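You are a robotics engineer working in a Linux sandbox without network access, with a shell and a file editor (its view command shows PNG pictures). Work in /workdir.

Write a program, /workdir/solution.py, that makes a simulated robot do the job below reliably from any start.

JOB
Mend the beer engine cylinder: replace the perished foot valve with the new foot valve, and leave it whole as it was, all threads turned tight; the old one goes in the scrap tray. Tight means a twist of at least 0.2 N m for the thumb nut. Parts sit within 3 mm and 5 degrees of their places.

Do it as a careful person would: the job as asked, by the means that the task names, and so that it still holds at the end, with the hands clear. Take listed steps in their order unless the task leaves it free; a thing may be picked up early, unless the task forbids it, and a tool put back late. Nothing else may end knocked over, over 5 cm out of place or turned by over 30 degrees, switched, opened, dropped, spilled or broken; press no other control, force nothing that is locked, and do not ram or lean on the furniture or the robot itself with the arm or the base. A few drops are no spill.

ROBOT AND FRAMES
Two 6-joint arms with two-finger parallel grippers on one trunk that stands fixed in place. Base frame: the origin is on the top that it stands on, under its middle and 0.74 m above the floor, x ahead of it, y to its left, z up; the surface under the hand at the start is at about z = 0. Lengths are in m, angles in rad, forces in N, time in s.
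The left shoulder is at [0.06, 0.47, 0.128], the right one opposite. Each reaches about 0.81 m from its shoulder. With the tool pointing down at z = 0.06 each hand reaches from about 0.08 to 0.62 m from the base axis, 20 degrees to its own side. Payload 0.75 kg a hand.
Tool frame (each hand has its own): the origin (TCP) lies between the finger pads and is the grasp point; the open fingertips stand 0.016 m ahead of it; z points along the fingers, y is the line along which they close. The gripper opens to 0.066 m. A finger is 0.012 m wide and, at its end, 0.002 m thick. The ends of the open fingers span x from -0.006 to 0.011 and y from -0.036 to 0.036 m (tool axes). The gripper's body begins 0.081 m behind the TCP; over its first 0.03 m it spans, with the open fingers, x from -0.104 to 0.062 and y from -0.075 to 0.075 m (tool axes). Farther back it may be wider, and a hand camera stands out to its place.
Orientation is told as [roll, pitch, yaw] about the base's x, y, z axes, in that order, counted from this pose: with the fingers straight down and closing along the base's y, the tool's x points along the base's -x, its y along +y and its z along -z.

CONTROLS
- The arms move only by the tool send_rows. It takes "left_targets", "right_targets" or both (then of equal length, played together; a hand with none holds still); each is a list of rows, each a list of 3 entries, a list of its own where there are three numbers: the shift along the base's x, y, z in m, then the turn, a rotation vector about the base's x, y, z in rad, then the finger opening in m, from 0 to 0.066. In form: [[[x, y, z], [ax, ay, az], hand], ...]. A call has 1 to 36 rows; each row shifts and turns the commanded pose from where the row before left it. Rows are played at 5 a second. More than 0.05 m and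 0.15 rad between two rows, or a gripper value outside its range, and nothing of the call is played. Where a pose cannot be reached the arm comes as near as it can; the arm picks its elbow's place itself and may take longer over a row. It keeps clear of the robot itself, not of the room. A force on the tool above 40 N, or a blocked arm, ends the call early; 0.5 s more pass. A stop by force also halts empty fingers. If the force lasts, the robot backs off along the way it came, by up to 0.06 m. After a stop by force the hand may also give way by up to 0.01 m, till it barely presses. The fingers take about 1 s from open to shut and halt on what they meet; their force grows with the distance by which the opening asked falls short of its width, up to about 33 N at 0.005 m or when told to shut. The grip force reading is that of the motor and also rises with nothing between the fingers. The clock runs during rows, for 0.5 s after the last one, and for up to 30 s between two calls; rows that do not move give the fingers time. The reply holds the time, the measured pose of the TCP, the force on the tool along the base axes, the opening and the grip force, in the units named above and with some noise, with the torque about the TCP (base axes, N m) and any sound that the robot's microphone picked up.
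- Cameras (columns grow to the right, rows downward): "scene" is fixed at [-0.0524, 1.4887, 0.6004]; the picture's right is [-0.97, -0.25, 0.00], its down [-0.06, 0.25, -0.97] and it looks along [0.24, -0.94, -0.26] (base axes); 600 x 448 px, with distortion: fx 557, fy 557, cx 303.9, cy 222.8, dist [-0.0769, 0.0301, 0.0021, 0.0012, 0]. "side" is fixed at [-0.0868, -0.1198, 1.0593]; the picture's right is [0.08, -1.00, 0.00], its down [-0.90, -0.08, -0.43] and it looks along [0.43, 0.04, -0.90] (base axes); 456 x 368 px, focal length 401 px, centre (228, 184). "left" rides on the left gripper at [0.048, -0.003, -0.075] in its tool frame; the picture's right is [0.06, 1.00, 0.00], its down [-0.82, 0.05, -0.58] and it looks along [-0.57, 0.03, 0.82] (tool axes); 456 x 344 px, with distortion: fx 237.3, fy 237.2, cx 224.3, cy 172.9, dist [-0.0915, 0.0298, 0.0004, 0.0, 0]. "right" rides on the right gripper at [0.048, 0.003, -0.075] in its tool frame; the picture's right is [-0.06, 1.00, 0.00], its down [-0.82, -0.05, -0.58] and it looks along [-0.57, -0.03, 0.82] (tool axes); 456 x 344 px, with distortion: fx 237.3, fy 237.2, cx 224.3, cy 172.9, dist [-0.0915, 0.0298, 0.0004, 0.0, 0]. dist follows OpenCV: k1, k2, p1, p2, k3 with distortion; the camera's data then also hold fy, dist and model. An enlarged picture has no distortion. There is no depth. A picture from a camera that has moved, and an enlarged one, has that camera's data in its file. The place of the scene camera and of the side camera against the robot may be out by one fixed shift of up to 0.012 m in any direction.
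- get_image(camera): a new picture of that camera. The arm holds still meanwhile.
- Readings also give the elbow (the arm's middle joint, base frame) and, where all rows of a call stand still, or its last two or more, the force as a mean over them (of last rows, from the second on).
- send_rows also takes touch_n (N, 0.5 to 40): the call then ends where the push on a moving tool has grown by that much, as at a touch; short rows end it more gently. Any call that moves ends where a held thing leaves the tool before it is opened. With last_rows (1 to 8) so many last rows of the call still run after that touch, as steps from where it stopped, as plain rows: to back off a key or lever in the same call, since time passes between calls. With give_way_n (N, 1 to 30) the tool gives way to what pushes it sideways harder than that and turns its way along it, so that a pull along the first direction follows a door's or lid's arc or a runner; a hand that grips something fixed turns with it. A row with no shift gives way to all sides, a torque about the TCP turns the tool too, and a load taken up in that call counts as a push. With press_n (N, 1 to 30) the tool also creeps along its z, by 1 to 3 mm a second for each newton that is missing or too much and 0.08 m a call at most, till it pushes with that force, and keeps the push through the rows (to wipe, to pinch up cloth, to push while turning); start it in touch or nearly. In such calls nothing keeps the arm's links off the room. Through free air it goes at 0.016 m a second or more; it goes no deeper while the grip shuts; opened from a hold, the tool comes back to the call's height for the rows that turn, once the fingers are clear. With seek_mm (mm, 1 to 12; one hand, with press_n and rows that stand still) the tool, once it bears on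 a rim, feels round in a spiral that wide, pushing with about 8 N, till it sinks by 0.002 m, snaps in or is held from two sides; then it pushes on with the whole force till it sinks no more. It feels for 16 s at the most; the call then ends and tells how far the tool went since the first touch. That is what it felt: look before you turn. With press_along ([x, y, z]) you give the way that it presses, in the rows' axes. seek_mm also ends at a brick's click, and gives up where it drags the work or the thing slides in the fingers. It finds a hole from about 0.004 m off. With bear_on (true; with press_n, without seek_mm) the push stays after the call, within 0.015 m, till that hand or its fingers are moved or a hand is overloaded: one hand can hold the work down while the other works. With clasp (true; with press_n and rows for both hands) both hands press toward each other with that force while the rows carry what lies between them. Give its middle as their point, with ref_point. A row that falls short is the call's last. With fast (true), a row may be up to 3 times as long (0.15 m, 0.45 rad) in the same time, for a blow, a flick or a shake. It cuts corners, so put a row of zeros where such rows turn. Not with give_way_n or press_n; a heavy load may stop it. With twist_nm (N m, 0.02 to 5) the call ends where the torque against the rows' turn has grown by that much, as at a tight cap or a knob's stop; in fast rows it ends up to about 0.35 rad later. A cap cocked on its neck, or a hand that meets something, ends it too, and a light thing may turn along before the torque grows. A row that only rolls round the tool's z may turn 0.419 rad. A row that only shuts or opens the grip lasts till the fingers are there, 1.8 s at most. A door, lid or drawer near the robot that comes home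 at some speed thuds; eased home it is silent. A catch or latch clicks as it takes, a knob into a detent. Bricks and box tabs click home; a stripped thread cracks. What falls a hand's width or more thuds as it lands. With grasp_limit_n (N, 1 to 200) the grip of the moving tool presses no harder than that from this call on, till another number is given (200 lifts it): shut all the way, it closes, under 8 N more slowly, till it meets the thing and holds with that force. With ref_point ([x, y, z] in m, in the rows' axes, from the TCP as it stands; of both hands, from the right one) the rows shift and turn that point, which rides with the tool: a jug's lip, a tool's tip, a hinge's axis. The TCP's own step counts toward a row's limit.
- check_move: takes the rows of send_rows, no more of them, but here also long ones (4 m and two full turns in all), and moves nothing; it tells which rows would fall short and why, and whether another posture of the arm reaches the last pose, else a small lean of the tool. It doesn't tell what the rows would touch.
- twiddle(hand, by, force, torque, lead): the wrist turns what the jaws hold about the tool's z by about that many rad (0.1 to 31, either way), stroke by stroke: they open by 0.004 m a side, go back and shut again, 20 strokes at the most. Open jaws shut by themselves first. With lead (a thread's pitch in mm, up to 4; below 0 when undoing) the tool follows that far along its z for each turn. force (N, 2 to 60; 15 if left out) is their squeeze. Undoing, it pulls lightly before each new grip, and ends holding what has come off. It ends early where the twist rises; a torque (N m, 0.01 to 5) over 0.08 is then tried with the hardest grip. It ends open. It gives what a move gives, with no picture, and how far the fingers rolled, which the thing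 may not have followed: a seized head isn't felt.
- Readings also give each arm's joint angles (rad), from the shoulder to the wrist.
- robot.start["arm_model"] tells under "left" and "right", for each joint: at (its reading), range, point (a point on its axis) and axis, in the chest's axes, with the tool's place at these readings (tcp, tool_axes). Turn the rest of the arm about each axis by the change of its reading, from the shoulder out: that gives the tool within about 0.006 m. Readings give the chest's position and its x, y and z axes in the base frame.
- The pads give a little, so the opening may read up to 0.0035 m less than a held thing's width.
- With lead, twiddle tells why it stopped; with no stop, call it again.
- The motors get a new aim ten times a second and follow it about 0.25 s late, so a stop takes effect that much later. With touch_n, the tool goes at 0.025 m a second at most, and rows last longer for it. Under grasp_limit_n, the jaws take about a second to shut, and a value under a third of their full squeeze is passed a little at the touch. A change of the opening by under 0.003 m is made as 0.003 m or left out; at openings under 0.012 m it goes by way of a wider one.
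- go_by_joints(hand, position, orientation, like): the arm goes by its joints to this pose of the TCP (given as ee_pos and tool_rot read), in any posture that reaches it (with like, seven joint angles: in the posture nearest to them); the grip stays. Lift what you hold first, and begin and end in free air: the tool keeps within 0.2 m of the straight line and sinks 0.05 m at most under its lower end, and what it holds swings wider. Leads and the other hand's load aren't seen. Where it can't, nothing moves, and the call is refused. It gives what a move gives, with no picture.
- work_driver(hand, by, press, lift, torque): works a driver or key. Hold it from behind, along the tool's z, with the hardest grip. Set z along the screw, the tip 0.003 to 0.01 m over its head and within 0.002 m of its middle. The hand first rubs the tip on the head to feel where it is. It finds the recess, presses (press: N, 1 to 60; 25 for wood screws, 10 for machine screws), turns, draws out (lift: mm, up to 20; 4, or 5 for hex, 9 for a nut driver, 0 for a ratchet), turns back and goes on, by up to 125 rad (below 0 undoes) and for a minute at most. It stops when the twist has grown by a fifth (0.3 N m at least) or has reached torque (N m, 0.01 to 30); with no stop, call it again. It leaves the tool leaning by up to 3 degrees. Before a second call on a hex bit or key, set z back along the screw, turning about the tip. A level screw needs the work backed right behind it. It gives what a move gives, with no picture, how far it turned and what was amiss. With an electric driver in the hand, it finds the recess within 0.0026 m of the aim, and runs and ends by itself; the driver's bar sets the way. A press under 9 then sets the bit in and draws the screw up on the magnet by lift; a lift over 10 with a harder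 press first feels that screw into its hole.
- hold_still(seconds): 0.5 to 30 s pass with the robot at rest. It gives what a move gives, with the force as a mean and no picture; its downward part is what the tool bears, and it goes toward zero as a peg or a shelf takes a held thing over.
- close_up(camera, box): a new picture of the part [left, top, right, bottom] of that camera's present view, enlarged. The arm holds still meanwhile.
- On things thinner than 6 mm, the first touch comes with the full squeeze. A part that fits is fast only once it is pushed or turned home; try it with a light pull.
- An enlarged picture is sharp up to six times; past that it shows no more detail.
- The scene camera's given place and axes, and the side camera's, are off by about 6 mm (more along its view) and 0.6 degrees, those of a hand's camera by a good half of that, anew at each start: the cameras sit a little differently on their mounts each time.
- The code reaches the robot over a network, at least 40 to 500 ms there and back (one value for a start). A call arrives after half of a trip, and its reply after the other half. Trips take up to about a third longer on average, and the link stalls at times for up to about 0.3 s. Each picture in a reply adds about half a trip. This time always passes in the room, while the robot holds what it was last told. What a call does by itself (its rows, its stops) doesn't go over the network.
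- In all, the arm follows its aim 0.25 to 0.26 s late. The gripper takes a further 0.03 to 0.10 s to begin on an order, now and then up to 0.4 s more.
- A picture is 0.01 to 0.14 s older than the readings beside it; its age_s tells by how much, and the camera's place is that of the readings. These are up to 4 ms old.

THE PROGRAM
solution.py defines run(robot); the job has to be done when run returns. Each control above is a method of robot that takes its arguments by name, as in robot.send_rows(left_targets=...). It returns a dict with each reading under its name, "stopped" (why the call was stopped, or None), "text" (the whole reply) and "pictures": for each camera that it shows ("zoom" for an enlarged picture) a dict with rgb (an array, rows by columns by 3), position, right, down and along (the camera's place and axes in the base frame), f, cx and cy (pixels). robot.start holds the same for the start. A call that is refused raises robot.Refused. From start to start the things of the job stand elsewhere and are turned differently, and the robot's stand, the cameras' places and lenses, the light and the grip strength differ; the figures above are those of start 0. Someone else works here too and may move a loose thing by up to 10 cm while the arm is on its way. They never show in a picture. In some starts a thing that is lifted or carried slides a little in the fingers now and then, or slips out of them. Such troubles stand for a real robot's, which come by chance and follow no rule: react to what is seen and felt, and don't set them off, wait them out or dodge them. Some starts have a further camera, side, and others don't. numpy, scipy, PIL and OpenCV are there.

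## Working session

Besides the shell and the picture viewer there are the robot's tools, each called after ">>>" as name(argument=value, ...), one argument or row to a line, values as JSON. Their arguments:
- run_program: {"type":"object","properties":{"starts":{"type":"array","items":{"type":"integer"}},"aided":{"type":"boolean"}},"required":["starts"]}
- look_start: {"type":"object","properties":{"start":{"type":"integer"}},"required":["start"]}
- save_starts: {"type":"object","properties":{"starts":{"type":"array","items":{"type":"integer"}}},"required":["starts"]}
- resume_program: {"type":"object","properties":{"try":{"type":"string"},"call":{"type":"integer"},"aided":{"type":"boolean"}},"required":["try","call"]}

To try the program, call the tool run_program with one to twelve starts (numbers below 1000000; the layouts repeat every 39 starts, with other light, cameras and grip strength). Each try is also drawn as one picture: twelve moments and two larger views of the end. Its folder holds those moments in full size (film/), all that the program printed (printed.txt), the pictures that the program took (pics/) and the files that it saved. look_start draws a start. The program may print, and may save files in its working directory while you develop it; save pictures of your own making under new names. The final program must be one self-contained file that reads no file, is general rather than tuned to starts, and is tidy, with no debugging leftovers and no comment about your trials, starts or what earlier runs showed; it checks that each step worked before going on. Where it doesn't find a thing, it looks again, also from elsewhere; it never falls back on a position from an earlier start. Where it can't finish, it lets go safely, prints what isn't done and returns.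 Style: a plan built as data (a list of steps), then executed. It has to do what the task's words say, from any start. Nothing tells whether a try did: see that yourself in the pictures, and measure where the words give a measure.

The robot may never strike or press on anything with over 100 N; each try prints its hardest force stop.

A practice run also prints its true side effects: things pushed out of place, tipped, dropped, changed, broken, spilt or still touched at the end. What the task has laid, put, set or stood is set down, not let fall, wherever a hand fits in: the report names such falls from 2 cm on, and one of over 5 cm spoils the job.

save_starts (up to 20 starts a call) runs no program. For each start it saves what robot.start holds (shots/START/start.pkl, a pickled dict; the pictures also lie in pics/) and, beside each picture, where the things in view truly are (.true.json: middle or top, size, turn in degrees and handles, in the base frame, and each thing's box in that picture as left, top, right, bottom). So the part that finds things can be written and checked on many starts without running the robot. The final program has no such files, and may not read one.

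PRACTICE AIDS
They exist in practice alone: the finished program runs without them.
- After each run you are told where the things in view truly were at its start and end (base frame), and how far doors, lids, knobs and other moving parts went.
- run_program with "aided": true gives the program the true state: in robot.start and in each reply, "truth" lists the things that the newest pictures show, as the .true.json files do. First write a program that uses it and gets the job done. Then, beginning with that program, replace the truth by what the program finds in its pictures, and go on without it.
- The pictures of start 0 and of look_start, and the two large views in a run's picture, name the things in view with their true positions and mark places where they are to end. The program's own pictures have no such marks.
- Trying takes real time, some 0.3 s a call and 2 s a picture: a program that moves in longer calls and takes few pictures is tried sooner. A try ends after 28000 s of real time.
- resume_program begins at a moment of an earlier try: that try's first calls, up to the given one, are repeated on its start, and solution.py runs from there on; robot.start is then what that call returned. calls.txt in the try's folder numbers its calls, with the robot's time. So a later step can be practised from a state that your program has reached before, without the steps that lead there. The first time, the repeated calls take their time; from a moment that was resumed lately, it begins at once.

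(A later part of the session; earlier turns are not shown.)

```bash
cd /workdir; cat src/d_arm.py src/e_bench.py
```

```text
# ---------------------------------------------------------------- the arm

JOINTS = [0, 1, 3, 4, 5, 6]


class Chain:
    """The arm's joints as the readings have them."""

    def __init__(self, model, chest):
        self.at = np.array(model["at"])[JOINTS]
        self.axes = unit(np.array(model["axis"])[JOINTS])
        self.points = np.array(model["point"])[JOINTS] + chest
        self.limits = np.array(model["range"])[JOINTS]
        self.tool = pose(np.array(model["tcp"]) + chest, Rotation.from_matrix(np.array(model["tool_axes"]).T).as_matrix())
        self.span = np.linalg.norm(np.diff(self.points[[1, 2, 4]], axis=0), axis=1).sum()
        self.wrist = apply(inv(self.tool), self.points[4])

    def frames(self, q):
        """Each joint's axis, a point on it, and the tool's pose."""
        T, axes, points = np.eye(4), [], []
        for axis, point, R in zip(self.axes, self.points, rot(self.axes * (q - self.at)[:, None])):
            axes.append(T[:3, :3] @ axis)
            points.append(apply(T, point))
            T = T @ pose(point - R @ point, R)
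        return np.array(axes), np.array(points), T @ self.tool

    def jacobian(self, q):
        axes, points, tool = self.frames(q)
        return np.vstack([np.cross(axes, tool[:3, 3] - points).T, axes.T])

    def solve(self, goal):
        """Joint angles for a tool pose with the elbow up, or None where they don't reach it with room to spare."""
        away = apply(goal, self.wrist) - self.points[1]
        if np.linalg.norm(away) > self.span - 0.005 or np.hypot(*away[:2]) < 0.11:
            return None
        heading = np.arctan2(away[1], away[0])
        q = np.array([heading * self.axes[0, 2], 0, 1.5, 0, 1.6, wrap(tool_angles(goal)[0] - heading) * self.axes[5, 2]])
        for _ in range(25):
            miss = gap_between(self.frames(q)[2], goal)
            if np.abs(miss).max() < 1e-4:
                q[5] = wrap(q[5])
                return q if (q > self.limits[:, 0] + 0.04).all() and (q < self.limits[:, 1] - 0.04).all() else None
            J = self.jacobian(q)
            q = q + np.clip(np.linalg.solve(J.T @ J + 1e-5 * np.eye(6), J.T @ miss), -0.4, 0.4)
        return None


class Calibration:
    """What lies between the readings and the truth, fitted to the hand camera's sights of the base and the fingers.

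    Its numbers: 6 joint offsets, 4 joints' give under weight, the arm's stand (3), the tool on the wrist (5),
    the camera on the tool (6), and the cylinder's base on the bench (3).
    """

    MEAN = np.r_[np.zeros(6), np.array([0.0, 0.1, 0.9, 0.3]) * DEG, np.zeros(17)]
    SPREAD = np.r_[0.02, 0.015, 0.015, 0.05, 0.03, 0.05, np.array([0.1, 0.2, 0.3, 0.3]) * DEG, 0.001, 0.003, 0.003,
                   0.0007, 0.0007, 0.001, 0.003, 0.003, [0.004] * 3, [0.006] * 3, 0.025, 0.025, 0.12]
    MOUNT, BENCH = slice(18, 24), slice(24, 27)

    def __init__(self, chain):
        self.chain, self.x = chain, self.MEAN.copy()
        self.cov = np.diag(self.SPREAD ** 2)
        self.guess = np.eye(4)
        self.sights, self.finger_sights = [], []

    @property
    def base(self):
        x, y, yaw = self.x[self.BENCH]
        return self.guess @ standing(x, y, 0, yaw)

    @property
    def mount(self):
        return nudged(np.eye(4), self.x[self.MOUNT])

    def levers(self, q):
        """The first 18 numbers' ways of moving the tool, as twists in the robot's axes."""
        axes, points, tool = self.chain.frames(q)
        weights = [(1, 0.8, (points[1] + points[2]) / 2), (2, 0.6, (points[2] + points[4]) / 2),
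                   (4, 0.4, (points[4] + points[5]) / 2), (5, 0.5, apply(tool, (-0.008, 0, -0.1)))]
        torque = [sum(np.cross(at - points[j], -9.81 * mass * UP) @ axes[j] for link, mass, at in weights if link >= j)
                  for j in range(1, 5)]
        turns = np.vstack([np.cross(points, axes).T, axes.T])
        return np.hstack([turns, turns[:, 1:5] * torque, adjoint(pose(points[1]))[:, 2:5], adjoint(tool)[:, :5]])

    def to_bench(self, levers):
        """The motion that takes a read pose to the true one, in the axes of the cylinder's base."""
        x, E = self.x, inv(self.base)
        stages = [levers[:, 10:13] @ x[10:13]]
        stages += [levers[:, j] * x[j] + (levers[:, 5 + j] * x[5 + j] if 1 <= j <= 4 else 0) for j in range(6)]
        for twist in stages + [levers[:, 13:18] @ x[13:18]]:
            shift, turn = twist[:3], twist[3:]
            E = E @ pose(shift + np.cross(turn, shift) / 2 + np.cross(turn, np.cross(turn, shift)) / 6, rot(turn))
        return E

    def camera(self, told, levers):
        return self.to_bench(levers) @ told @ self.mount

    def expect(self, told, levers):
        """The base in the camera's axes, and how the numbers move it."""
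        T = inv(self.camera(told, levers))
        return T, np.hstack([-adjoint(inv(self.base)) @ levers, -adjoint(inv(T)), np.eye(6)[:, [0, 1, 5]]])

    @staticmethod
    def wobble(T, size=1.0):
        """The covariance of what the numbers can't describe, for a thing at T in the camera's axes."""
        return doubt(T, pose((0, 0, 0.05)), [0.0004 * size] * 3, [0.002 * size] * 3)

    def solve(self):
        for _ in range(2):
            H = np.diag(self.SPREAD ** -2.0)
            g = H @ (self.MEAN - self.x)
            for k, (told, levers, fit) in enumerate(self.sights):
                T, J = self.expect(told, levers)
                newest = k == len(self.sights) - 1
                info = np.linalg.solve(np.eye(6) + fit.info @ self.wobble(T, 0.25 if newest else 1.0), fit.info)
                miss = step_between(T, fit.T)
                if not newest and k > 1:
                    info = info / (1 + miss @ info @ miss / 40)
                H += J.T @ info @ J
                g += J.T @ info @ miss
            for nominal, fit in self.finger_sights:
                T = inv(nominal @ self.mount)
                J = -adjoint(inv(T))
                H[self.MOUNT, self.MOUNT] += J.T @ fit.info @ J
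                g[self.MOUNT] += J.T @ fit.info @ step_between(T, fit.T)
            self.cov = np.linalg.inv(H)
            self.x = self.x + self.cov @ g


class Arm:
    """The left arm, moved and measured in true poses on the bench."""

    def __init__(self, robot):
        self.robot, self.reply = robot, robot.start
        self.chain = Chain(robot.start["arm_model"]["left"], np.array(robot.start["chest position"]))
        self.cal = Calibration(self.chain)
        self.asked, self.aim = OPEN, -UP
        self.play = np.array([0.006, 0.008, 0.008, 0.0025, 0.0025, 0.004])
        self.lag, self.way = np.zeros(6), np.zeros(6)

    @property
    def q(self):
        return np.array(self.reply["left_joint angles"])[JOINTS]

    @property
    def read(self):
        return pose(self.reply["left_ee_pos"], Rotation.from_euler("xyz", self.reply["left_tool_rot"]).as_matrix() @ TOOL_DOWN)

    @property
    def to_bench(self):
        return self.cal.to_bench(self.cal.levers(self.q))

    @property
    def tool(self):
        return self.to_bench @ self.read

    @property
    def waist(self):
        return apply(inv(self.cal.base), self.chain.points[0]) * (1, 1, 0)

    @property
    def opening(self):
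        return self.reply["left_opening"]

    def heading(self, place):
        away = place - self.waist
        return np.arctan2(away[1], away[0])

    def call(self, control, **arguments):
        try:
            self.reply = getattr(self.robot, control)(**arguments)
        except self.robot.Refused as refusal:
            raise Trouble(f"a move was refused ({refusal})")
        return self.reply["stopped"]

    def rows(self, steps, **options):
        """Play rows of shift and turn. A stop is a trouble unless one was asked for; returns whether that came."""
        for first in range(0, len(steps), 36):
            some = steps[first:first + 36]
            stopped = self.call("send_rows", left_targets=[[s[:3].tolist(), s[3:].tolist(), self.asked] for s in some], **options)
            if stopped:
                log("   STOP", stopped)  #D
                if "now the measured" in stopped:
                    self.aim = self.read[:3, 2]
                if "twist_nm" in options and "torque" in stopped:
                    return True
                raise Trouble(f"the arm was stopped ({stopped})")
            for step in some:
                self.aim = rot(step[3:]) @ self.aim
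        return False

    def grip(self, opening):
        self.asked = float(opening)
        self.rows([np.zeros(6)] * 2)

    def reading_for(self, goal):
        """The pose and joint angles that are read when the tool is truly at goal; None where it can't be."""
        read = inv(self.to_bench) @ goal
        for _ in range(2):
            q = self.chain.solve(read)
            if q is None:
                return None, None
            read = inv(self.cal.to_bench(self.cal.levers(q))) @ goal
        return read, q

    def turn_to(self, q):
        """About how far the tool's yaw changes on the way to these joint angles."""
        return sum((q[j] - self.q[j]) * self.chain.axes[j, 2] for j in (0, 5))

    def take_up(self, change):
        """What the joints' commands need beyond a change of their angles to get through their friction."""
        way = np.sign(change)
        moving = np.abs(change) > (0.0004, 0.0004, 0.0004, 0.001, 0.001, 0.002)
        return moving * way * np.maximum(self.play - way * self.lag, 0.0007)

    def note_lag(self, asked, moved):
        """Follow where each joint stands in its dead band, and learn the band's width from reversals."""
        self.lag = self.lag + asked - moved
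        for j in np.flatnonzero(np.abs(moved) > 0.0015):
            way = np.sign(moved[j])
            if way == -self.way[j] and abs(moved[j]) < 0.03:
                self.play[j] = np.clip(self.play[j] + 0.2 * (way * self.lag[j] - self.play[j]), 0.001, 0.016)
            self.way[j], self.lag[j] = way, way * self.play[j]
        self.lag = np.clip(self.lag, -2 * self.play, 2 * self.play)

    def reckon_lag(self, q, steps):
        """Work out where steps from these joint angles have left each joint in its dead band."""
        for step in steps:
            change = np.linalg.solve(self.chain.jacobian(q), step)
            q, lag = q + change, self.lag + change
            self.lag, self.way = np.clip(lag, -self.play, self.play), np.sign(lag) * (np.abs(lag) > 1.5 * self.play)

    def go(self, goal, speed=0.15, arch=((0, 1), (0, 0)), touching=False):
        """One straight move; arch gives heights above that line at shares of its length."""
        start, turn = self.read, 0.0
        end = inv(self.to_bench) @ goal
        short = np.abs(gap_between(start, end) / (0.02, 0.02, 0.02, 0.1, 0.1, 0.1)).max() < 1
        if not short:
            end, q = self.reading_for(goal)
            if end is None:
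                raise Trouble("the arm does not reach there")
            turn = self.turn_to(q)
        shares, heights = np.array(arch, float)
        rate = gap_between(*between(start, end, turn, (0.5, 0.51))) * 100
        legs = np.outer(np.diff(shares), rate) + np.outer(np.diff(heights), np.eye(6)[2])
        times = np.r_[0, np.cumsum(np.maximum(np.linalg.norm(legs[:, :3], axis=1) / (speed / 5),
                                              np.linalg.norm(legs[:, 3:], axis=1) / 0.11) + 1e-9)]
        ticks = np.linspace(0, times[-1], int(np.ceil(times[-1])) + 1)
        path = [raised(T, height) for T, height in
                zip(between(start, end, turn, np.interp(ticks, times, shares)), np.interp(ticks, times, heights))]
        steps = [gap_between(a, b) for a, b in zip(path, path[1:])]
        q, J = self.q, self.chain.jacobian(self.q)
        change = np.linalg.solve(J, steps[0]) * len(steps)
        extra = self.take_up(change)
        steps[0] = steps[0] + J @ extra
        self.rows(steps)
        if short and not touching:
            self.note_lag(change + extra, np.linalg.solve(J, gap_between(start, self.read)))
        else:
            self.reckon_lag(q, steps)

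    def plumb(self, goal, speed=0.08):
        """Straight up or down to goal, in stages that each make up for the last one's drift."""
        height = self.tool[2, 3] - goal[2, 3]
        for left in np.linspace(height, 0, int(abs(height) / 0.045) + 2)[1:]:
            self.go(raised(goal, left), speed)

    def trim(self, goal, point):
        """Bring a point that rides with the tool over its goal with the wrist alone, which has the least friction."""
        J, start, end = self.chain.jacobian(self.q), self.read, inv(self.to_bench) @ goal
        lever = np.vstack([(J[:3] + np.cross(J[3:].T, start[:3, :3] @ point).T)[:2], J[5]])
        miss = np.r_[(apply(end, point) - apply(start, point))[:2], gap_between(start, end)[5]]
        change = np.r_[0, 0, 0, np.linalg.solve(lever[:, 3:], miss)]
        asked = np.clip(change, -0.03, 0.03) + self.take_up(change)
        self.rows([J @ asked])
        self.note_lag(asked, np.linalg.solve(J, gap_between(start, self.read)))

    def settle(self, goal, within=0.0008, point=(0, 0, TIP_Z), speed=0.04):
        """Go to goal and correct until the point is over its place."""
        for attempt in range(8):
            miss, turn = apply(goal, point) - apply(self.tool, point), gap_between(self.tool, goal)[3:]
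            if attempt < 4 and (np.hypot(*miss[:2]) > 0.002 or abs(miss[2]) > 0.0015 or np.hypot(*turn[:2]) > 0.9 * DEG):
                self.go(goal, speed)
            elif np.hypot(*miss[:2]) > within or abs(turn[2]) > 0.002 + 12 * within:
                self.trim(goal, point)
            else:
                return

    def roll(self, angle, rise=0.0, rate=0.41, **options):
        """Turn the wrist alone; a positive angle turns clockwise, seen from above."""
        n = max(int(np.ceil(abs(angle) / rate)), 1)
        return self.rows([np.r_[UP * rise, self.aim * angle] / n] * n, **options)

    def take_aim(self):
        """Order the present pose outright, after which the commanded way of the tool's z is known."""
        read = self.read
        self.call("go_by_joints", hand="left", position=read[:3, 3].tolist(), like=np.insert(self.q, 2, 0.0).tolist(),
                  orientation=Rotation.from_matrix(read[:3, :3] @ TOOL_DOWN).as_euler("xyz").tolist())
        self.aim = read[:3, 2]


class Eye:
    """The left hand's camera."""

    def __init__(self, arm):
        self.arm = arm
        self.lens = View(arm.robot.start["pictures"]["left"])
        self.mounts = [inv(arm.read) @ self.lens.told]

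    @property
    def nominal(self):
        return nudged(self.mounts[0], np.median([step_between(self.mounts[0], m) for m in self.mounts], 0))

    @property
    def mount(self):
        return self.nominal @ self.arm.cal.mount

    def picture(self, points=None, margin=10):
        """A picture, enlarged to these points if there are any, with the camera's true pose."""
        arm = self.arm
        if points is None:
            view = View(arm.robot.get_image(camera="left")["pictures"]["left"])
        else:
            pixels = self.lens.project(apply(inv(arm.tool @ self.mount), points))
            size = np.array([self.lens.width, self.lens.height])
            lo, hi = np.clip(pixels.min(0) - margin, 0, size), np.clip(pixels.max(0) + margin, 0, size)
            half = size / 2 * np.clip(((hi - lo) / size).max(), 1 / 5, 1)
            middle = np.clip((lo + hi) / 2, half, size - half)
            box = [int(round(v)) for v in (*(middle - half), *(middle + half))]
            view = View(arm.robot.close_up(camera="left", box=box)["pictures"]["zoom"])
        if len(self.mounts) < 15:
            self.mounts.append(inv(arm.read) @ view.told)
        return view, arm.cal.camera(view.told, arm.cal.levers(arm.q))


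# ---------------------------------------------------------------- the bench

CELL, HALF = 0.004, 0.6


def grid(middle, half, step):
    side = np.arange(-half, half + step / 2, step)
    return np.stack(np.meshgrid(middle[0] + side, middle[1] + side, [0.0], indexing="ij"), -1)[:, :, 0]


def distance_to(mask):
    return cv2.distanceTransform((~mask).astype(np.uint8), cv2.DIST_L2, 5) * CELL


def by_seat(name, T, within=0.008):
    return name in SEATS and np.hypot(*(T - SEATS[name])[:2, 3]) < within


class Bench:
    """Where the things are, in the axes of the cylinder's base, and the room that they leave."""

    def __init__(self):
        self.floor = grid((0, 0), HALF, CELL)
        self.bare = np.zeros(self.floor.shape[:2], bool)
        self.things, self.last, self.reliefs = {}, {}, {}

    def note(self, name, T):
        self.things[name] = self.last[name] = T
        self.reliefs.clear()

    def forget(self, name):
        self.reliefs.clear()
        return self.things.pop(name, None)

    def on_cylinder(self, name):
        """Whether a part is in or straight above its seat."""
        T = self.things[name]
        return name == "base" or (by_seat(name, T) and tilt_of(T) < UPRIGHT)

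    def in_tray(self, name):
        middle = apply(inv(self.things["tray"]) @ self.things[name], KINDS[name].middle)
        return np.abs(middle / (0.05, 0.036, 0.035)).max() < 1

    def cells(self, points):
        return tuple(np.clip(np.round((points[:, :2] + HALF) / CELL).astype(int), 0, len(self.floor) - 1).T)

    def relief(self, margin=0.0, but=()):
        """The height of the highest thing within margin of each cell."""
        key = margin, tuple(but)
        if key not in self.reliefs:
            if margin:
                size = 2 * round(margin / CELL) + 1
                heights = cv2.dilate(self.relief(0.0, but), cv2.getStructuringElement(cv2.MORPH_ELLIPSE, (size, size)))
            else:
                heights = np.full(self.bare.shape, -0.002, np.float32)
                for name in set(self.things) - set(but):
                    points = apply(self.things[name], KINDS[name].skin)
                    np.maximum.at(heights, self.cells(points), points[:, 2].astype(np.float32))
            self.reliefs[key] = heights
        return self.reliefs[key]

    def rise(self, points, margin, but=()):
        """How far points have to rise to be above everything within margin of them."""
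        return (self.relief(margin, but)[self.cells(points)] - points[:, 2]).max()

    def room(self, points, but=()):
        """The widest of some margins that points keep from everything."""
        return next((m for m in (0.028, 0.02, 0.012, 0.008, 0.004) if self.rise(points, m, but) < 0), 0.0)

    def ledges(self):
        """The places on other things where a fallen part may come to lie."""
        tops = (("cover", 0.016, (0, 0.04, 0)), ("base", 0.034, (0, 0.04, 0)), ("tray", 0.004, (0.022, 0, 0)))
        return [apply(self.things[name], UP * height + side * np.array(aside))
                for name, height, aside in tops if name in self.things for side in (1, -1)]

    def sunk(self, name, T):
        """How deep a thing at T would reach into what it lies on."""
        lowest = -KINDS[name].depth(T)
        top = self.relief(0.0, (name,))[self.cells(apply(T, [KINDS[name].middle]))][0]
        return (top if 0 < top < lowest + 0.01 and not by_seat(name, T) else 0) - lowest

    def mistaken(self, name, T, eye):
        """Whether what is seen at T, away from its seat, is another thing: it is inside that, or in line with its axis."""
        middle = apply(T, [KINDS[name].middle])
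        others = [(KINDS[other], place) for other, place in self.things.items() if other != name]
        axes = [([Round(0.005, 0, 2 * kind.middle[2])], place) for kind, place in others if isinstance(kind, Part)]
        inside = hidden(middle, middle + UP * 1e-5, [(kind.solids, place) for kind, place in others], 0.003)
        return not by_seat(name, T) and (inside[0] or name in SEATS and hidden(2 * middle - eye, eye, axes)[0])

    def scan(self, view, camera, odd, covered):
        """Note which of the cells that a picture shows are bare wood."""
        seen = apply(inv(camera), self.floor)
        pixels = view.project(seen)
        shown = view.inside(pixels, 4) & (np.linalg.norm(seen, axis=-1) < 0.6)
        shown &= sample(covered.astype(np.float32), pixels) == 0
        self.bare[shown] = sample(odd, pixels)[shown] < 0.5

    def free_place(self, name, waist, elbow_room):
        """The best place to stand a part: on bare wood, in easy reach, and out of the way of the work; or None."""
        part, relief = KINDS[name], self.relief(0.0, (name,))
        reach = np.linalg.norm(self.floor - waist, axis=-1)
        around = distance_to(~self.bare | (relief > 0)) - part.radius
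        slack = [around - 0.03, reach - 0.23, 0.46 - reach]
        if part.tall:
            slack.append(distance_to(relief > TALL) - part.radius - 0.05 - elbow_room)
            slack += [np.linalg.norm(self.floor - self.things[site][:3, 3], axis=-1) - 0.15
                      for site in ("base", "new valve", "tray") if site in self.things]
        else:
            slack.append(distance_to(relief > TALL) - 0.1 - elbow_room)
        score = np.minimum(np.min(slack, 0), 0.01) - 0.06 * np.linalg.norm(self.floor, axis=-1)
        score[(around < 0.012) | (reach < 0.19) | (reach > 0.52)] = -np.inf
        return self.floor[np.unravel_index(score.argmax(), score.shape)] if np.isfinite(score.max()) else None
```

```bash
cd /workdir; cat src/f_hand.py src/g_sight.py
```

```text
# ---------------------------------------------------------------- getting about

HEADROOM = 0.045


class Hand:
    """Moves the hand, and what it holds, clear of the things on the bench."""

    def __init__(self, arm, bench):
        self.arm, self.bench = arm, bench
        self.held = self.hold = self.width = None

    @property
    def load(self):
        """The held part's solids, as the fingers squash them."""
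        part, way = KINDS[self.held], self.hold[1, :3]
        squash = pose(axes=np.eye(3) - np.outer(way, way) * max(1 - (self.arm.opening + 0.0016) / self.width, 0))
        return [Placed(solid, squash) for solid in part.solids] if part.soft else part.solids

    def points(self, T, opening, load=True):
        """Points all over the hand and its load at T, the lower the farther they are from the fingertips."""
        points = hand_points(round(opening + 0.002, 2))
        slack = 0.04 * np.linalg.norm(points - UP * TIP_Z, axis=1)
        points = apply(T, points) - UP * slack[:, None]
        if self.held and load:
            return np.vstack([points, apply(T @ self.hold, KINDS[self.held].skin[::2])])
        return points

    def tool_for(self, T):
        """The tool's pose that has the held part's foot at T; down between the rods it can lean only a little."""
        part, tool = KINDS[self.held], T @ inv(self.hold)
        if by_seat(self.held, T, 0.02) and apply(SEATS[self.held], part.middle)[2] < 0.05:
            proper = T @ inv(part.hold)
            turn = gap_between(proper, tool)[3:]
            axes = rot(unit(turn) * min(np.linalg.norm(turn), 2 * DEG)) @ proper[:3, :3]
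            tool = pose(T[:3, 3] - axes @ self.hold[:3, 3], axes)
        return tool

    def off_bench(self, T, opening, level=0.0):
        """How far the tool has to rise from T for the fingertips to clear the bench, or a higher level."""
        return max(level + 0.0005 - self.points(T, opening, False)[:, 2].min(), 0.0)

    def hover(self, T, opening, least=0.0):
        """T, raised till the hand and its load are well above everything near them."""
        points = self.points(T, opening)
        return raised(T, max(self.bench.rise(points, 0.024) + 0.013, HEADROOM - points[:, 2].min(), least))

    def posture(self, T):
        """The joint angles for T, or None where the arm falls short or its links would touch something."""
        q = self.arm.reading_for(T)[1]
        if q is None:
            return None
        shoulder, elbow, wrist = apply(self.arm.to_bench, self.arm.chain.frames(q)[1][[1, 2, 4]])
        links = np.vstack([spaced((shoulder + elbow) / 2, elbow, 0.01), spaced(elbow, wrist, 0.01)])
        return q if self.bench.rise(links - UP * 0.035, 0.04, ("arm's foot",)) < 0 else None

    def choose(self, options, opening, but=()):
        """Of options, each a tool pose, a penalty and a value, the value of the one that is easiest to get at, or None."""
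        ranked = []
        for T, penalty, value in options:
            room = self.bench.room(self.points(T, opening, False), but)
            roll = wrap(tool_angles(T)[0] - self.arm.heading(T[:3, 3])) * self.arm.chain.axes[5, 2]
            if room:
                ranked.append((penalty + 0.024 / room + 0.1 * abs(roll - self.arm.q[5]) + 0.05 * roll ** 2, T, value, room))
        for _, T, value, room in sorted(ranked, key=lambda entry: entry[0]):
            if self.posture(T) is not None and self.posture(self.hover(T, opening, 0.02)) is not None:
                log(f"   choose room {room} yaw {dg(tool_angles(T)[0])} lean {dg(tool_angles(T)[1])} at {mm(T[:3, 3])}")  #D
                return value
        return None

    def rise(self):
        """Straight up into free air."""
        top = self.hover(self.arm.tool, self.arm.opening)
        if top[2, 3] > self.arm.tool[2, 3] + 0.005:
            self.arm.plumb(top)

    def arch(self, start, goal, turn, opening):
        """The heights above the straight way that clear everything on it, or None if they are out of reach."""
        shares = np.linspace(0, 1, int(np.linalg.norm(gap_between(start, goal)[:3]) / 0.015 + abs(turn) / 0.12) + 4)
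        line = between(start, goal, turn, shares)
        need = np.array([self.hover(T, opening)[2, 3] for T in line])
        need[1:-1] = np.max([need[:-2], need[1:-1], need[2:]], 0)
        tops = np.minimum(np.maximum.accumulate(need), np.maximum.accumulate(need[::-1])[::-1])
        heights = tops - [T[2, 3] for T in line]
        for T, height in list(zip(line, heights))[2:-1:3]:
            if self.posture(spin_about(raised(T, height), self.arm.heading(T[:3, 3]))) is None:
                return None
        return np.r_[0, shares, 1], np.r_[0, heights, 0]

    def route(self, goal, opening):
        """Legs over everything on the way to a goal in free air; where that is out of reach, by a nearer way."""
        arm, q = self.arm, self.posture(goal)
        if q is None:
            return None
        start, turn = arm.tool, arm.turn_to(q)
        arch = self.arch(start, goal, turn, opening)
        if arch is not None:
            return [(goal, arch)]
        yaw = tool_angles(between(start, goal, turn, [0.5])[0])[0]
        for share in (0, 1, 0.5):
            for reach in (0.33, 0.26, 0.4):
                place = arm.waist + reach * unit((start + (goal - start) * share)[:3, 3] * (1, 1, 0) - arm.waist)
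                via = self.hover(pose(place, tool_axes(yaw)), opening)
                legs = [(b, self.arch(a, b, turn / 2, opening)) for a, b in ((start, via), (via, goal))]
                if self.posture(via) is not None and all(arch is not None for _, arch in legs):
                    log("   via", mm(via[:3, 3]))  #D
                    return legs
        return None

    def reach(self, goal, opening=None):
        """Go to a goal in free air, if there is a way; returns whether there is."""
        self.rise()
        legs = self.route(goal, max(self.arm.opening, opening or 0))
        for T, arch in legs or ():
            self.arm.asked = self.arm.asked if opening is None else opening
            self.arm.go(T, arch=arch)
        return legs is not None

    def travel(self, goal, opening=None):
        if not self.reach(goal, opening):
            raise Trouble("the arm finds no way there")

    def shut(self, name, width):
        """Grip a part, and take it off the bench's list."""
        self.arm.grip(0)
        log(f"   shut on {name}: {mm(self.arm.opening)}")  #D
        if not width - (max(0.35 * width, 0.005) if KINDS[name].soft else 0.005) < self.arm.opening < width + 0.003:
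            raise Trouble(f"the fingers did not get the {name}")
        hold = inv(self.arm.tool) @ self.bench.forget(name)
        gripped = apply(hold, UP * apply(inv(hold), PADS)[2])
        self.held, self.hold, self.width = name, pose((0, -gripped[1], 0)) @ hold, width

    def let_go(self, opening):
        self.bench.note(self.held, self.arm.tool @ self.hold)
        self.held = None
        self.arm.grip(opening)


def spin_about(T, yaw):
    """The tool pose T, turned about its own z to this yaw."""
    return pose(T[:3, 3], tool_axes(yaw, tool_angles(T)[1]))


# ---------------------------------------------------------------- looking

SIDES = ((0, 8), (65, 10), (-65, 10), (0, 24), (120, 0), (-120, 0), (0, -8))
SWEEP = ((0.18, 0.2), (0.0, 0.2), (-0.12, 0.05), (0.03, -0.15), (0.15, 0.0), (0.13, -0.22), (-0.15, -0.12))


class Lookout:
    """Finds the things with the hand's camera, and keeps the arm's calibration."""

    def __init__(self, hand):
        self.hand, self.arm, self.bench = hand, hand.arm, hand.bench
        self.eye, self.wood = Eye(hand.arm), None
        self.landmark = CYLINDER.solids

    def screens(self, camera, but=()):
        """All that may hide something from the camera, in its axes."""
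        tool, hand = inv(self.eye.mount), self.hand
        bodies = [(fingers(self.arm.opening, 0.0007), tool)]
        if hand.held and hand.held not in but:
            bodies.append((hand.load, tool @ hand.hold))
        return bodies + [(KINDS[name].solids, inv(camera) @ T) for name, T in self.bench.things.items() if name not in but]

    def stand_off(self, target, turn, lean, distance=0.33):
        """Bring the camera to where it sees target from one side; returns whether the arm gets there."""
        T = pose(axes=tool_axes(self.arm.heading(target) + turn * DEG)) @ pitched(-lean * DEG)
        ahead = self.eye.mount[:3, 3] + distance * np.array([-np.sin(18 * DEG), 0, np.cos(18 * DEG)])
        return self.hand.reach(self.hand.hover(pose(target - apply(T, ahead)) @ T, OPEN), None if self.hand.held else OPEN)

    def views(self, target, distance=0.3):
        """Stand off from target on one side after another."""
        return (True for turn, lean in SIDES if self.stand_off(target, turn, lean, distance))

    def sight(self, picture=None):
        """Correct the calibration by a sight of the cylinder's base; returns whether it was recognised."""
        cal, whole = self.arm.cal, self.landmark is CYLINDER.solids
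        view, camera = picture or self.eye.picture(BASE.skin[::40], 25 if len(cal.sights) < 3 else 6)
        levers = cal.levers(self.arm.q)
        T, J = cal.expect(view.told, levers)
        others = self.screens(camera, self.bench.things if whole else ("base",))
        fit = locate(view, self.landmark, T, J @ cal.cov @ J.T + cal.wobble(T, 2), others)
        dev_fit("sight", view, self.landmark, T, fit, others, inv(self.eye.mount))  #D
        if fit.share < 0.5 or fit.count < 40:
            return False
        cal.sights.append((view.told, levers, fit))
        cal.solve()
        return True

    def sight_fingers(self):
        """Correct the camera's place on the hand by a sight of the fingertips against bare wood."""
        arm, cal = self.arm, self.arm.cal
        arm.grip(0.035)
        view, _ = self.eye.picture(apply(arm.tool, [(0.01, y, z) for y in (-0.026, 0.026) for z in (TIP_Z, -0.012)]), 15)
        T = inv(self.eye.mount)
        A = adjoint(inv(T))
        fit = locate(view, fingers(arm.opening), T, A @ cal.cov[cal.MOUNT, cal.MOUNT] @ A.T + cal.wobble(T, 0.5))
        dev_fit("fingers", view, fingers(arm.opening), T, fit, ())  #D
        if fit.share < 0.5:
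            return False
        cal.finger_sights.append((self.eye.nominal, fit))
        cal.solve()
        return True

    def find_cylinder(self):
        """Look over the bench from high up, and make the cylinder's base the origin."""
        arm, cal = self.arm, self.arm.cal
        for heading, lean in ((-55, 10), (-25, 10), (-85, 10), (-55, 25), (-55, -3)):
            arm.go(standing(*arm.waist[:2], 0.33, heading * DEG) @ pose((0.22, 0, 0), TOOL_DOWN) @ pitched(-lean * DEG))
            view, camera = self.eye.picture()
            self.wood = np.median(view.tint[:view.height // 4], (0, 1)) if self.wood is None else self.wood
            mask, shown = view.likeness(self.wood, CYLINDER.tint), ~view.covered(self.screens(camera))
            for T in likely_poses(view, camera, mask, shown, CYLINDER, grid(camera[:3, 3], 0.45, 0.005).reshape(-1, 3), 5):
                cal.guess = T
                if self.sight((view, camera)):
                    return
                cal.guess = np.eye(4)
        raise Trouble("the cylinder was not found")

    def has_tint(self, view, kind, T, others):
        """Whether a thing that is known by its tint shows it, at T in the camera's axes."""
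        if kind.tint is None:
            return True
        marks = apply(T, kind.marks)
        pixels = view.project(marks[~hidden(marks, np.zeros(3), others)])
        return sample(view.likeness(self.wood, kind.tint), pixels).sum() > 0.15 * view.inside(pixels).sum()

    def fit(self, name, guesses, picture=None, shift=0.003, turn=2.0):
        """Fit a thing at the best of some guesses and note its pose; returns whether it was recognised."""
        kind, searching = KINDS[name], len(guesses) > 1
        view, camera = picture or self.eye.picture(np.vstack([apply(T, kind.skin[::11]) for T in guesses]), max(12, 2400 * shift))
        others = self.screens(camera, (name,))
        edges = view.tinted(self.wood, kind.tint) if kind.outline else view

        def near(T):
            lift, lean = (0.004, 5 * DEG if tilt_of(T) > 0.2 else DEG) if isinstance(kind, Part) else (0.00005, 0.01 * DEG)
            spread = doubt(T, pose(apply(T, kind.marks.mean(0))), (shift, shift, lift), (lean, lean, turn * DEG))
            return locate(edges, kind.outline or kind.solids, inv(camera) @ T, spread, others, 1 if searching else 3)

        def merit(fit):
            T = camera @ fit.T
            if fit.count < kind.count or searching and self.bench.mistaken(name, T, camera[:3, 3]):
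                return 0.0
            return fit.least - 15 * max(self.bench.sunk(name, T) - 0.004, 0)

        fits = [near(T) for T in guesses]
        for keep in (5, 2) if searching else (1,):
            fits = sorted(fits, key=merit)[-keep:]
            fits += [near(camera @ fit.T) for fit in fits if merit(fit) < kind.share + 0.1]
        fit = max(fits, key=lambda fit: (max(merit(fit) - kind.share, 0) * fit.count, merit(fit)))
        dev_fit(name, view, kind.outline or kind.solids, inv(camera) @ guesses[0], fit, others, camera=camera)  #D
        if merit(fit) < kind.share + 0.1 * searching or not self.has_tint(view, kind, fit.T, others):
            return False
        T = camera @ fit.T
        back = (camera - T)[:3, 3]
        self.bench.note(name, pose(back / back[2] * max(self.bench.sunk(name, T) - 0.0015, 0)) @ T)
        return True

    def glance(self, wanted=(), around=(0, 0), half=0.45):
        """Take in all that the camera sees: the wanted things, if they are in view, and where the wood is bare."""
        view, camera = self.eye.picture()
        for name in wanted:
            kind = KINDS[name]
            mask, shown = view.likeness(self.wood, kind.tint), ~view.covered(self.screens(camera))
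            places = grid(around, half, max(0.003, kind.radius / 25)).reshape(-1, 3)
            places = places[np.linalg.norm(places - self.arm.waist, axis=1) < 0.72]
            for T in likely_poses(view, camera, mask, shown, kind, places, 3):
                shifts = [apply(T, kind.marks.mean(0)) - apply(rest, kind.marks.mean(0)) for rest in kind.rests]
                guesses = [pose(shift * (1, 1, 0)) @ rest for shift, rest in zip(shifts, kind.rests)]
                if self.fit(name, guesses, (view, camera) if kind.radius > 0.1 else None, 0.006, 6):
                    break
        self.bench.scan(view, camera, view.likeness(self.wood, None), view.covered(self.screens(camera)))
        dev_glance(self, view, camera)  #D

    def missing(self, names):
        return [name for name in names if name not in self.bench.things]

    def overviews(self):
        """Stand off from one stretch of the bench after another, and again from other sides."""
        return (True for (turn, lean), (x, y) in product(SIDES[:4], SWEEP)
                if self.stand_off(np.array([x, y, 0]), turn, lean + 6, 0.36))

    def sweep(self, needed):
        """Look over the bench till the needed things are found."""
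        for looks, _ in enumerate(self.overviews(), 1):
            self.glance(self.missing(needed))
            if looks >= 4 and not self.missing(needed):
                return
        raise Trouble("not found: " + ", ".join(self.missing(needed)))

    def searches(self, name, last):
        """Look for a thing step by step: at its seat, toppled where it last was, round about, then all over the bench."""
        kind, seated = KINDS[name], by_seat(name, last, 0.03)
        place = apply(last, kind.middle) * (1, 1, 0)
        ledges = [ledge for ledge in self.bench.ledges() if np.hypot(*(ledge - place)[:2]) < 0.09 and kind.radius < 0.03]
        for _ in self.views(place + UP * min(last[2, 3], ROD_TOP) / 2 * (np.hypot(*place[:2]) < 0.1)):
            for guesses in kind.perches(SEATS[name]) if seated else ():
                yield self.fit(name, guesses, None, 0.004, 6)
            yield self.fit(name, [pose((last - rest)[:3, 3] * (1, 1, 0)) @ rest for rest in kind.rests], None, 0.005, 6)
            yield self.glance([name], place, 0.3)
            for ledge in () if kind.tall else ledges:
                yield self.fit(name, [pose(ledge) @ rest for rest in kind.rests], None, 0.009, 6)
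        for _ in self.overviews():
            yield self.glance([name])

    def borne_out(self, name):
        """Whether a thing that has just been found is also seen there from another side, if the arm reaches one."""
        T, seen = self.bench.things[name], []
        middle = apply(T, KINDS[name].middle)
        first = unit((self.arm.tool @ self.eye.mount)[:3, 3] - middle)
        for _ in self.views(middle):
            if unit((self.arm.tool @ self.eye.mount)[:3, 3] - middle) @ first < np.cos(15 * DEG):
                seen.append(self.fit(name, [T]))
                if seen[-1] or len(seen) > 3:
                    break
        return any(seen) or not seen

    def find(self, name):
        """Find a thing that is not where it was."""
        self.bench.forget(name)
        log(f"   find {name}")  #D
        for _ in self.searches(name, self.bench.last[name]):
            T = self.bench.things.get(name)
            if T is not None and (KINDS[name].tint or by_seat(name, T) or self.borne_out(name)):
                return
            self.bench.forget(name)
        raise Trouble(f"the {name} was not found")

    def confirm(self, name):
        """Look whether a thing is where it was; if it isn't, find it. Returns whether it was there."""
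        T = self.bench.things[name]
        if self.fit(name, [T]):
            return np.abs(step_between(T, self.bench.things[name]) / ((0.008,) * 3 + (0.2,) * 3)).max() < 1
        self.find(name)
        return False

    def tray_is_empty(self):
        """Whether the scrap tray's floor is red all over."""
        floor = grid((0, 0), 0.05, 0.001)[:, 16:-16].reshape(-1, 3) + UP * 0.004
        floor = apply(self.bench.things["tray"], floor)
        view, camera = self.eye.picture(floor)
        seen = apply(inv(camera), floor)
        pixels = view.project(seen[~hidden(seen, np.zeros(3), self.screens(camera, ("old valve",)))])
        redness = (sample(view.tint, pixels[view.inside(pixels)]) - self.wood) @ RED / np.dot(RED, RED)
        log("   not red", (redness < 0.35).sum(), len(redness))  #D
        return (redness < 0.35).sum() < 20

    def regard_load(self):
        """Measure how the held part sits in the fingers, in which it may have slid or swung."""
        hand, part, mount = self.hand, KINDS[self.hand.held], self.eye.mount
        view, camera = self.eye.picture(apply(self.arm.tool @ hand.hold, part.skin[::7]), 16)
        others, down = self.screens(camera, (hand.held, *self.bench.things)), -self.arm.tool[2, :3]
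        pads, fits = pose(PADS), []
        for swings in ((0,), (-4, 4, -9, 9, -15, 15)):
            for drop, swing in [(drop, swing) for drop in (0, 0.003, 0.006, 0.009) for swing in swings]:
                guess = pose(down * drop) @ pads @ pitched(swing * DEG) @ inv(pads) @ hand.hold
                spread = doubt(guess, pads, (0.0012, 0.0005, 0.001), np.array([0.5, 0.5 if part.soft else 1.2, 1]) * DEG)
                fit = locate(view, hand.load, inv(mount) @ guess, spread, others, 1)
                fits.append((fit.share - 5 * drop - 0.06 * bool(swing), len(fits), fit))
            merit, _, fit = max(fits)
            if merit > 0.5:
                break
        dev_fit("held", view, hand.load, inv(mount) @ hand.hold, fit, others, camera=mount)  #D
        log("     ", np.round([f[0] for f in fits[:10]], 2))  #D
        if fit.share < 0.38:
            raise Trouble(f"the {hand.held} was not made out in the fingers")
        hand.hold = mount @ fit.T
```

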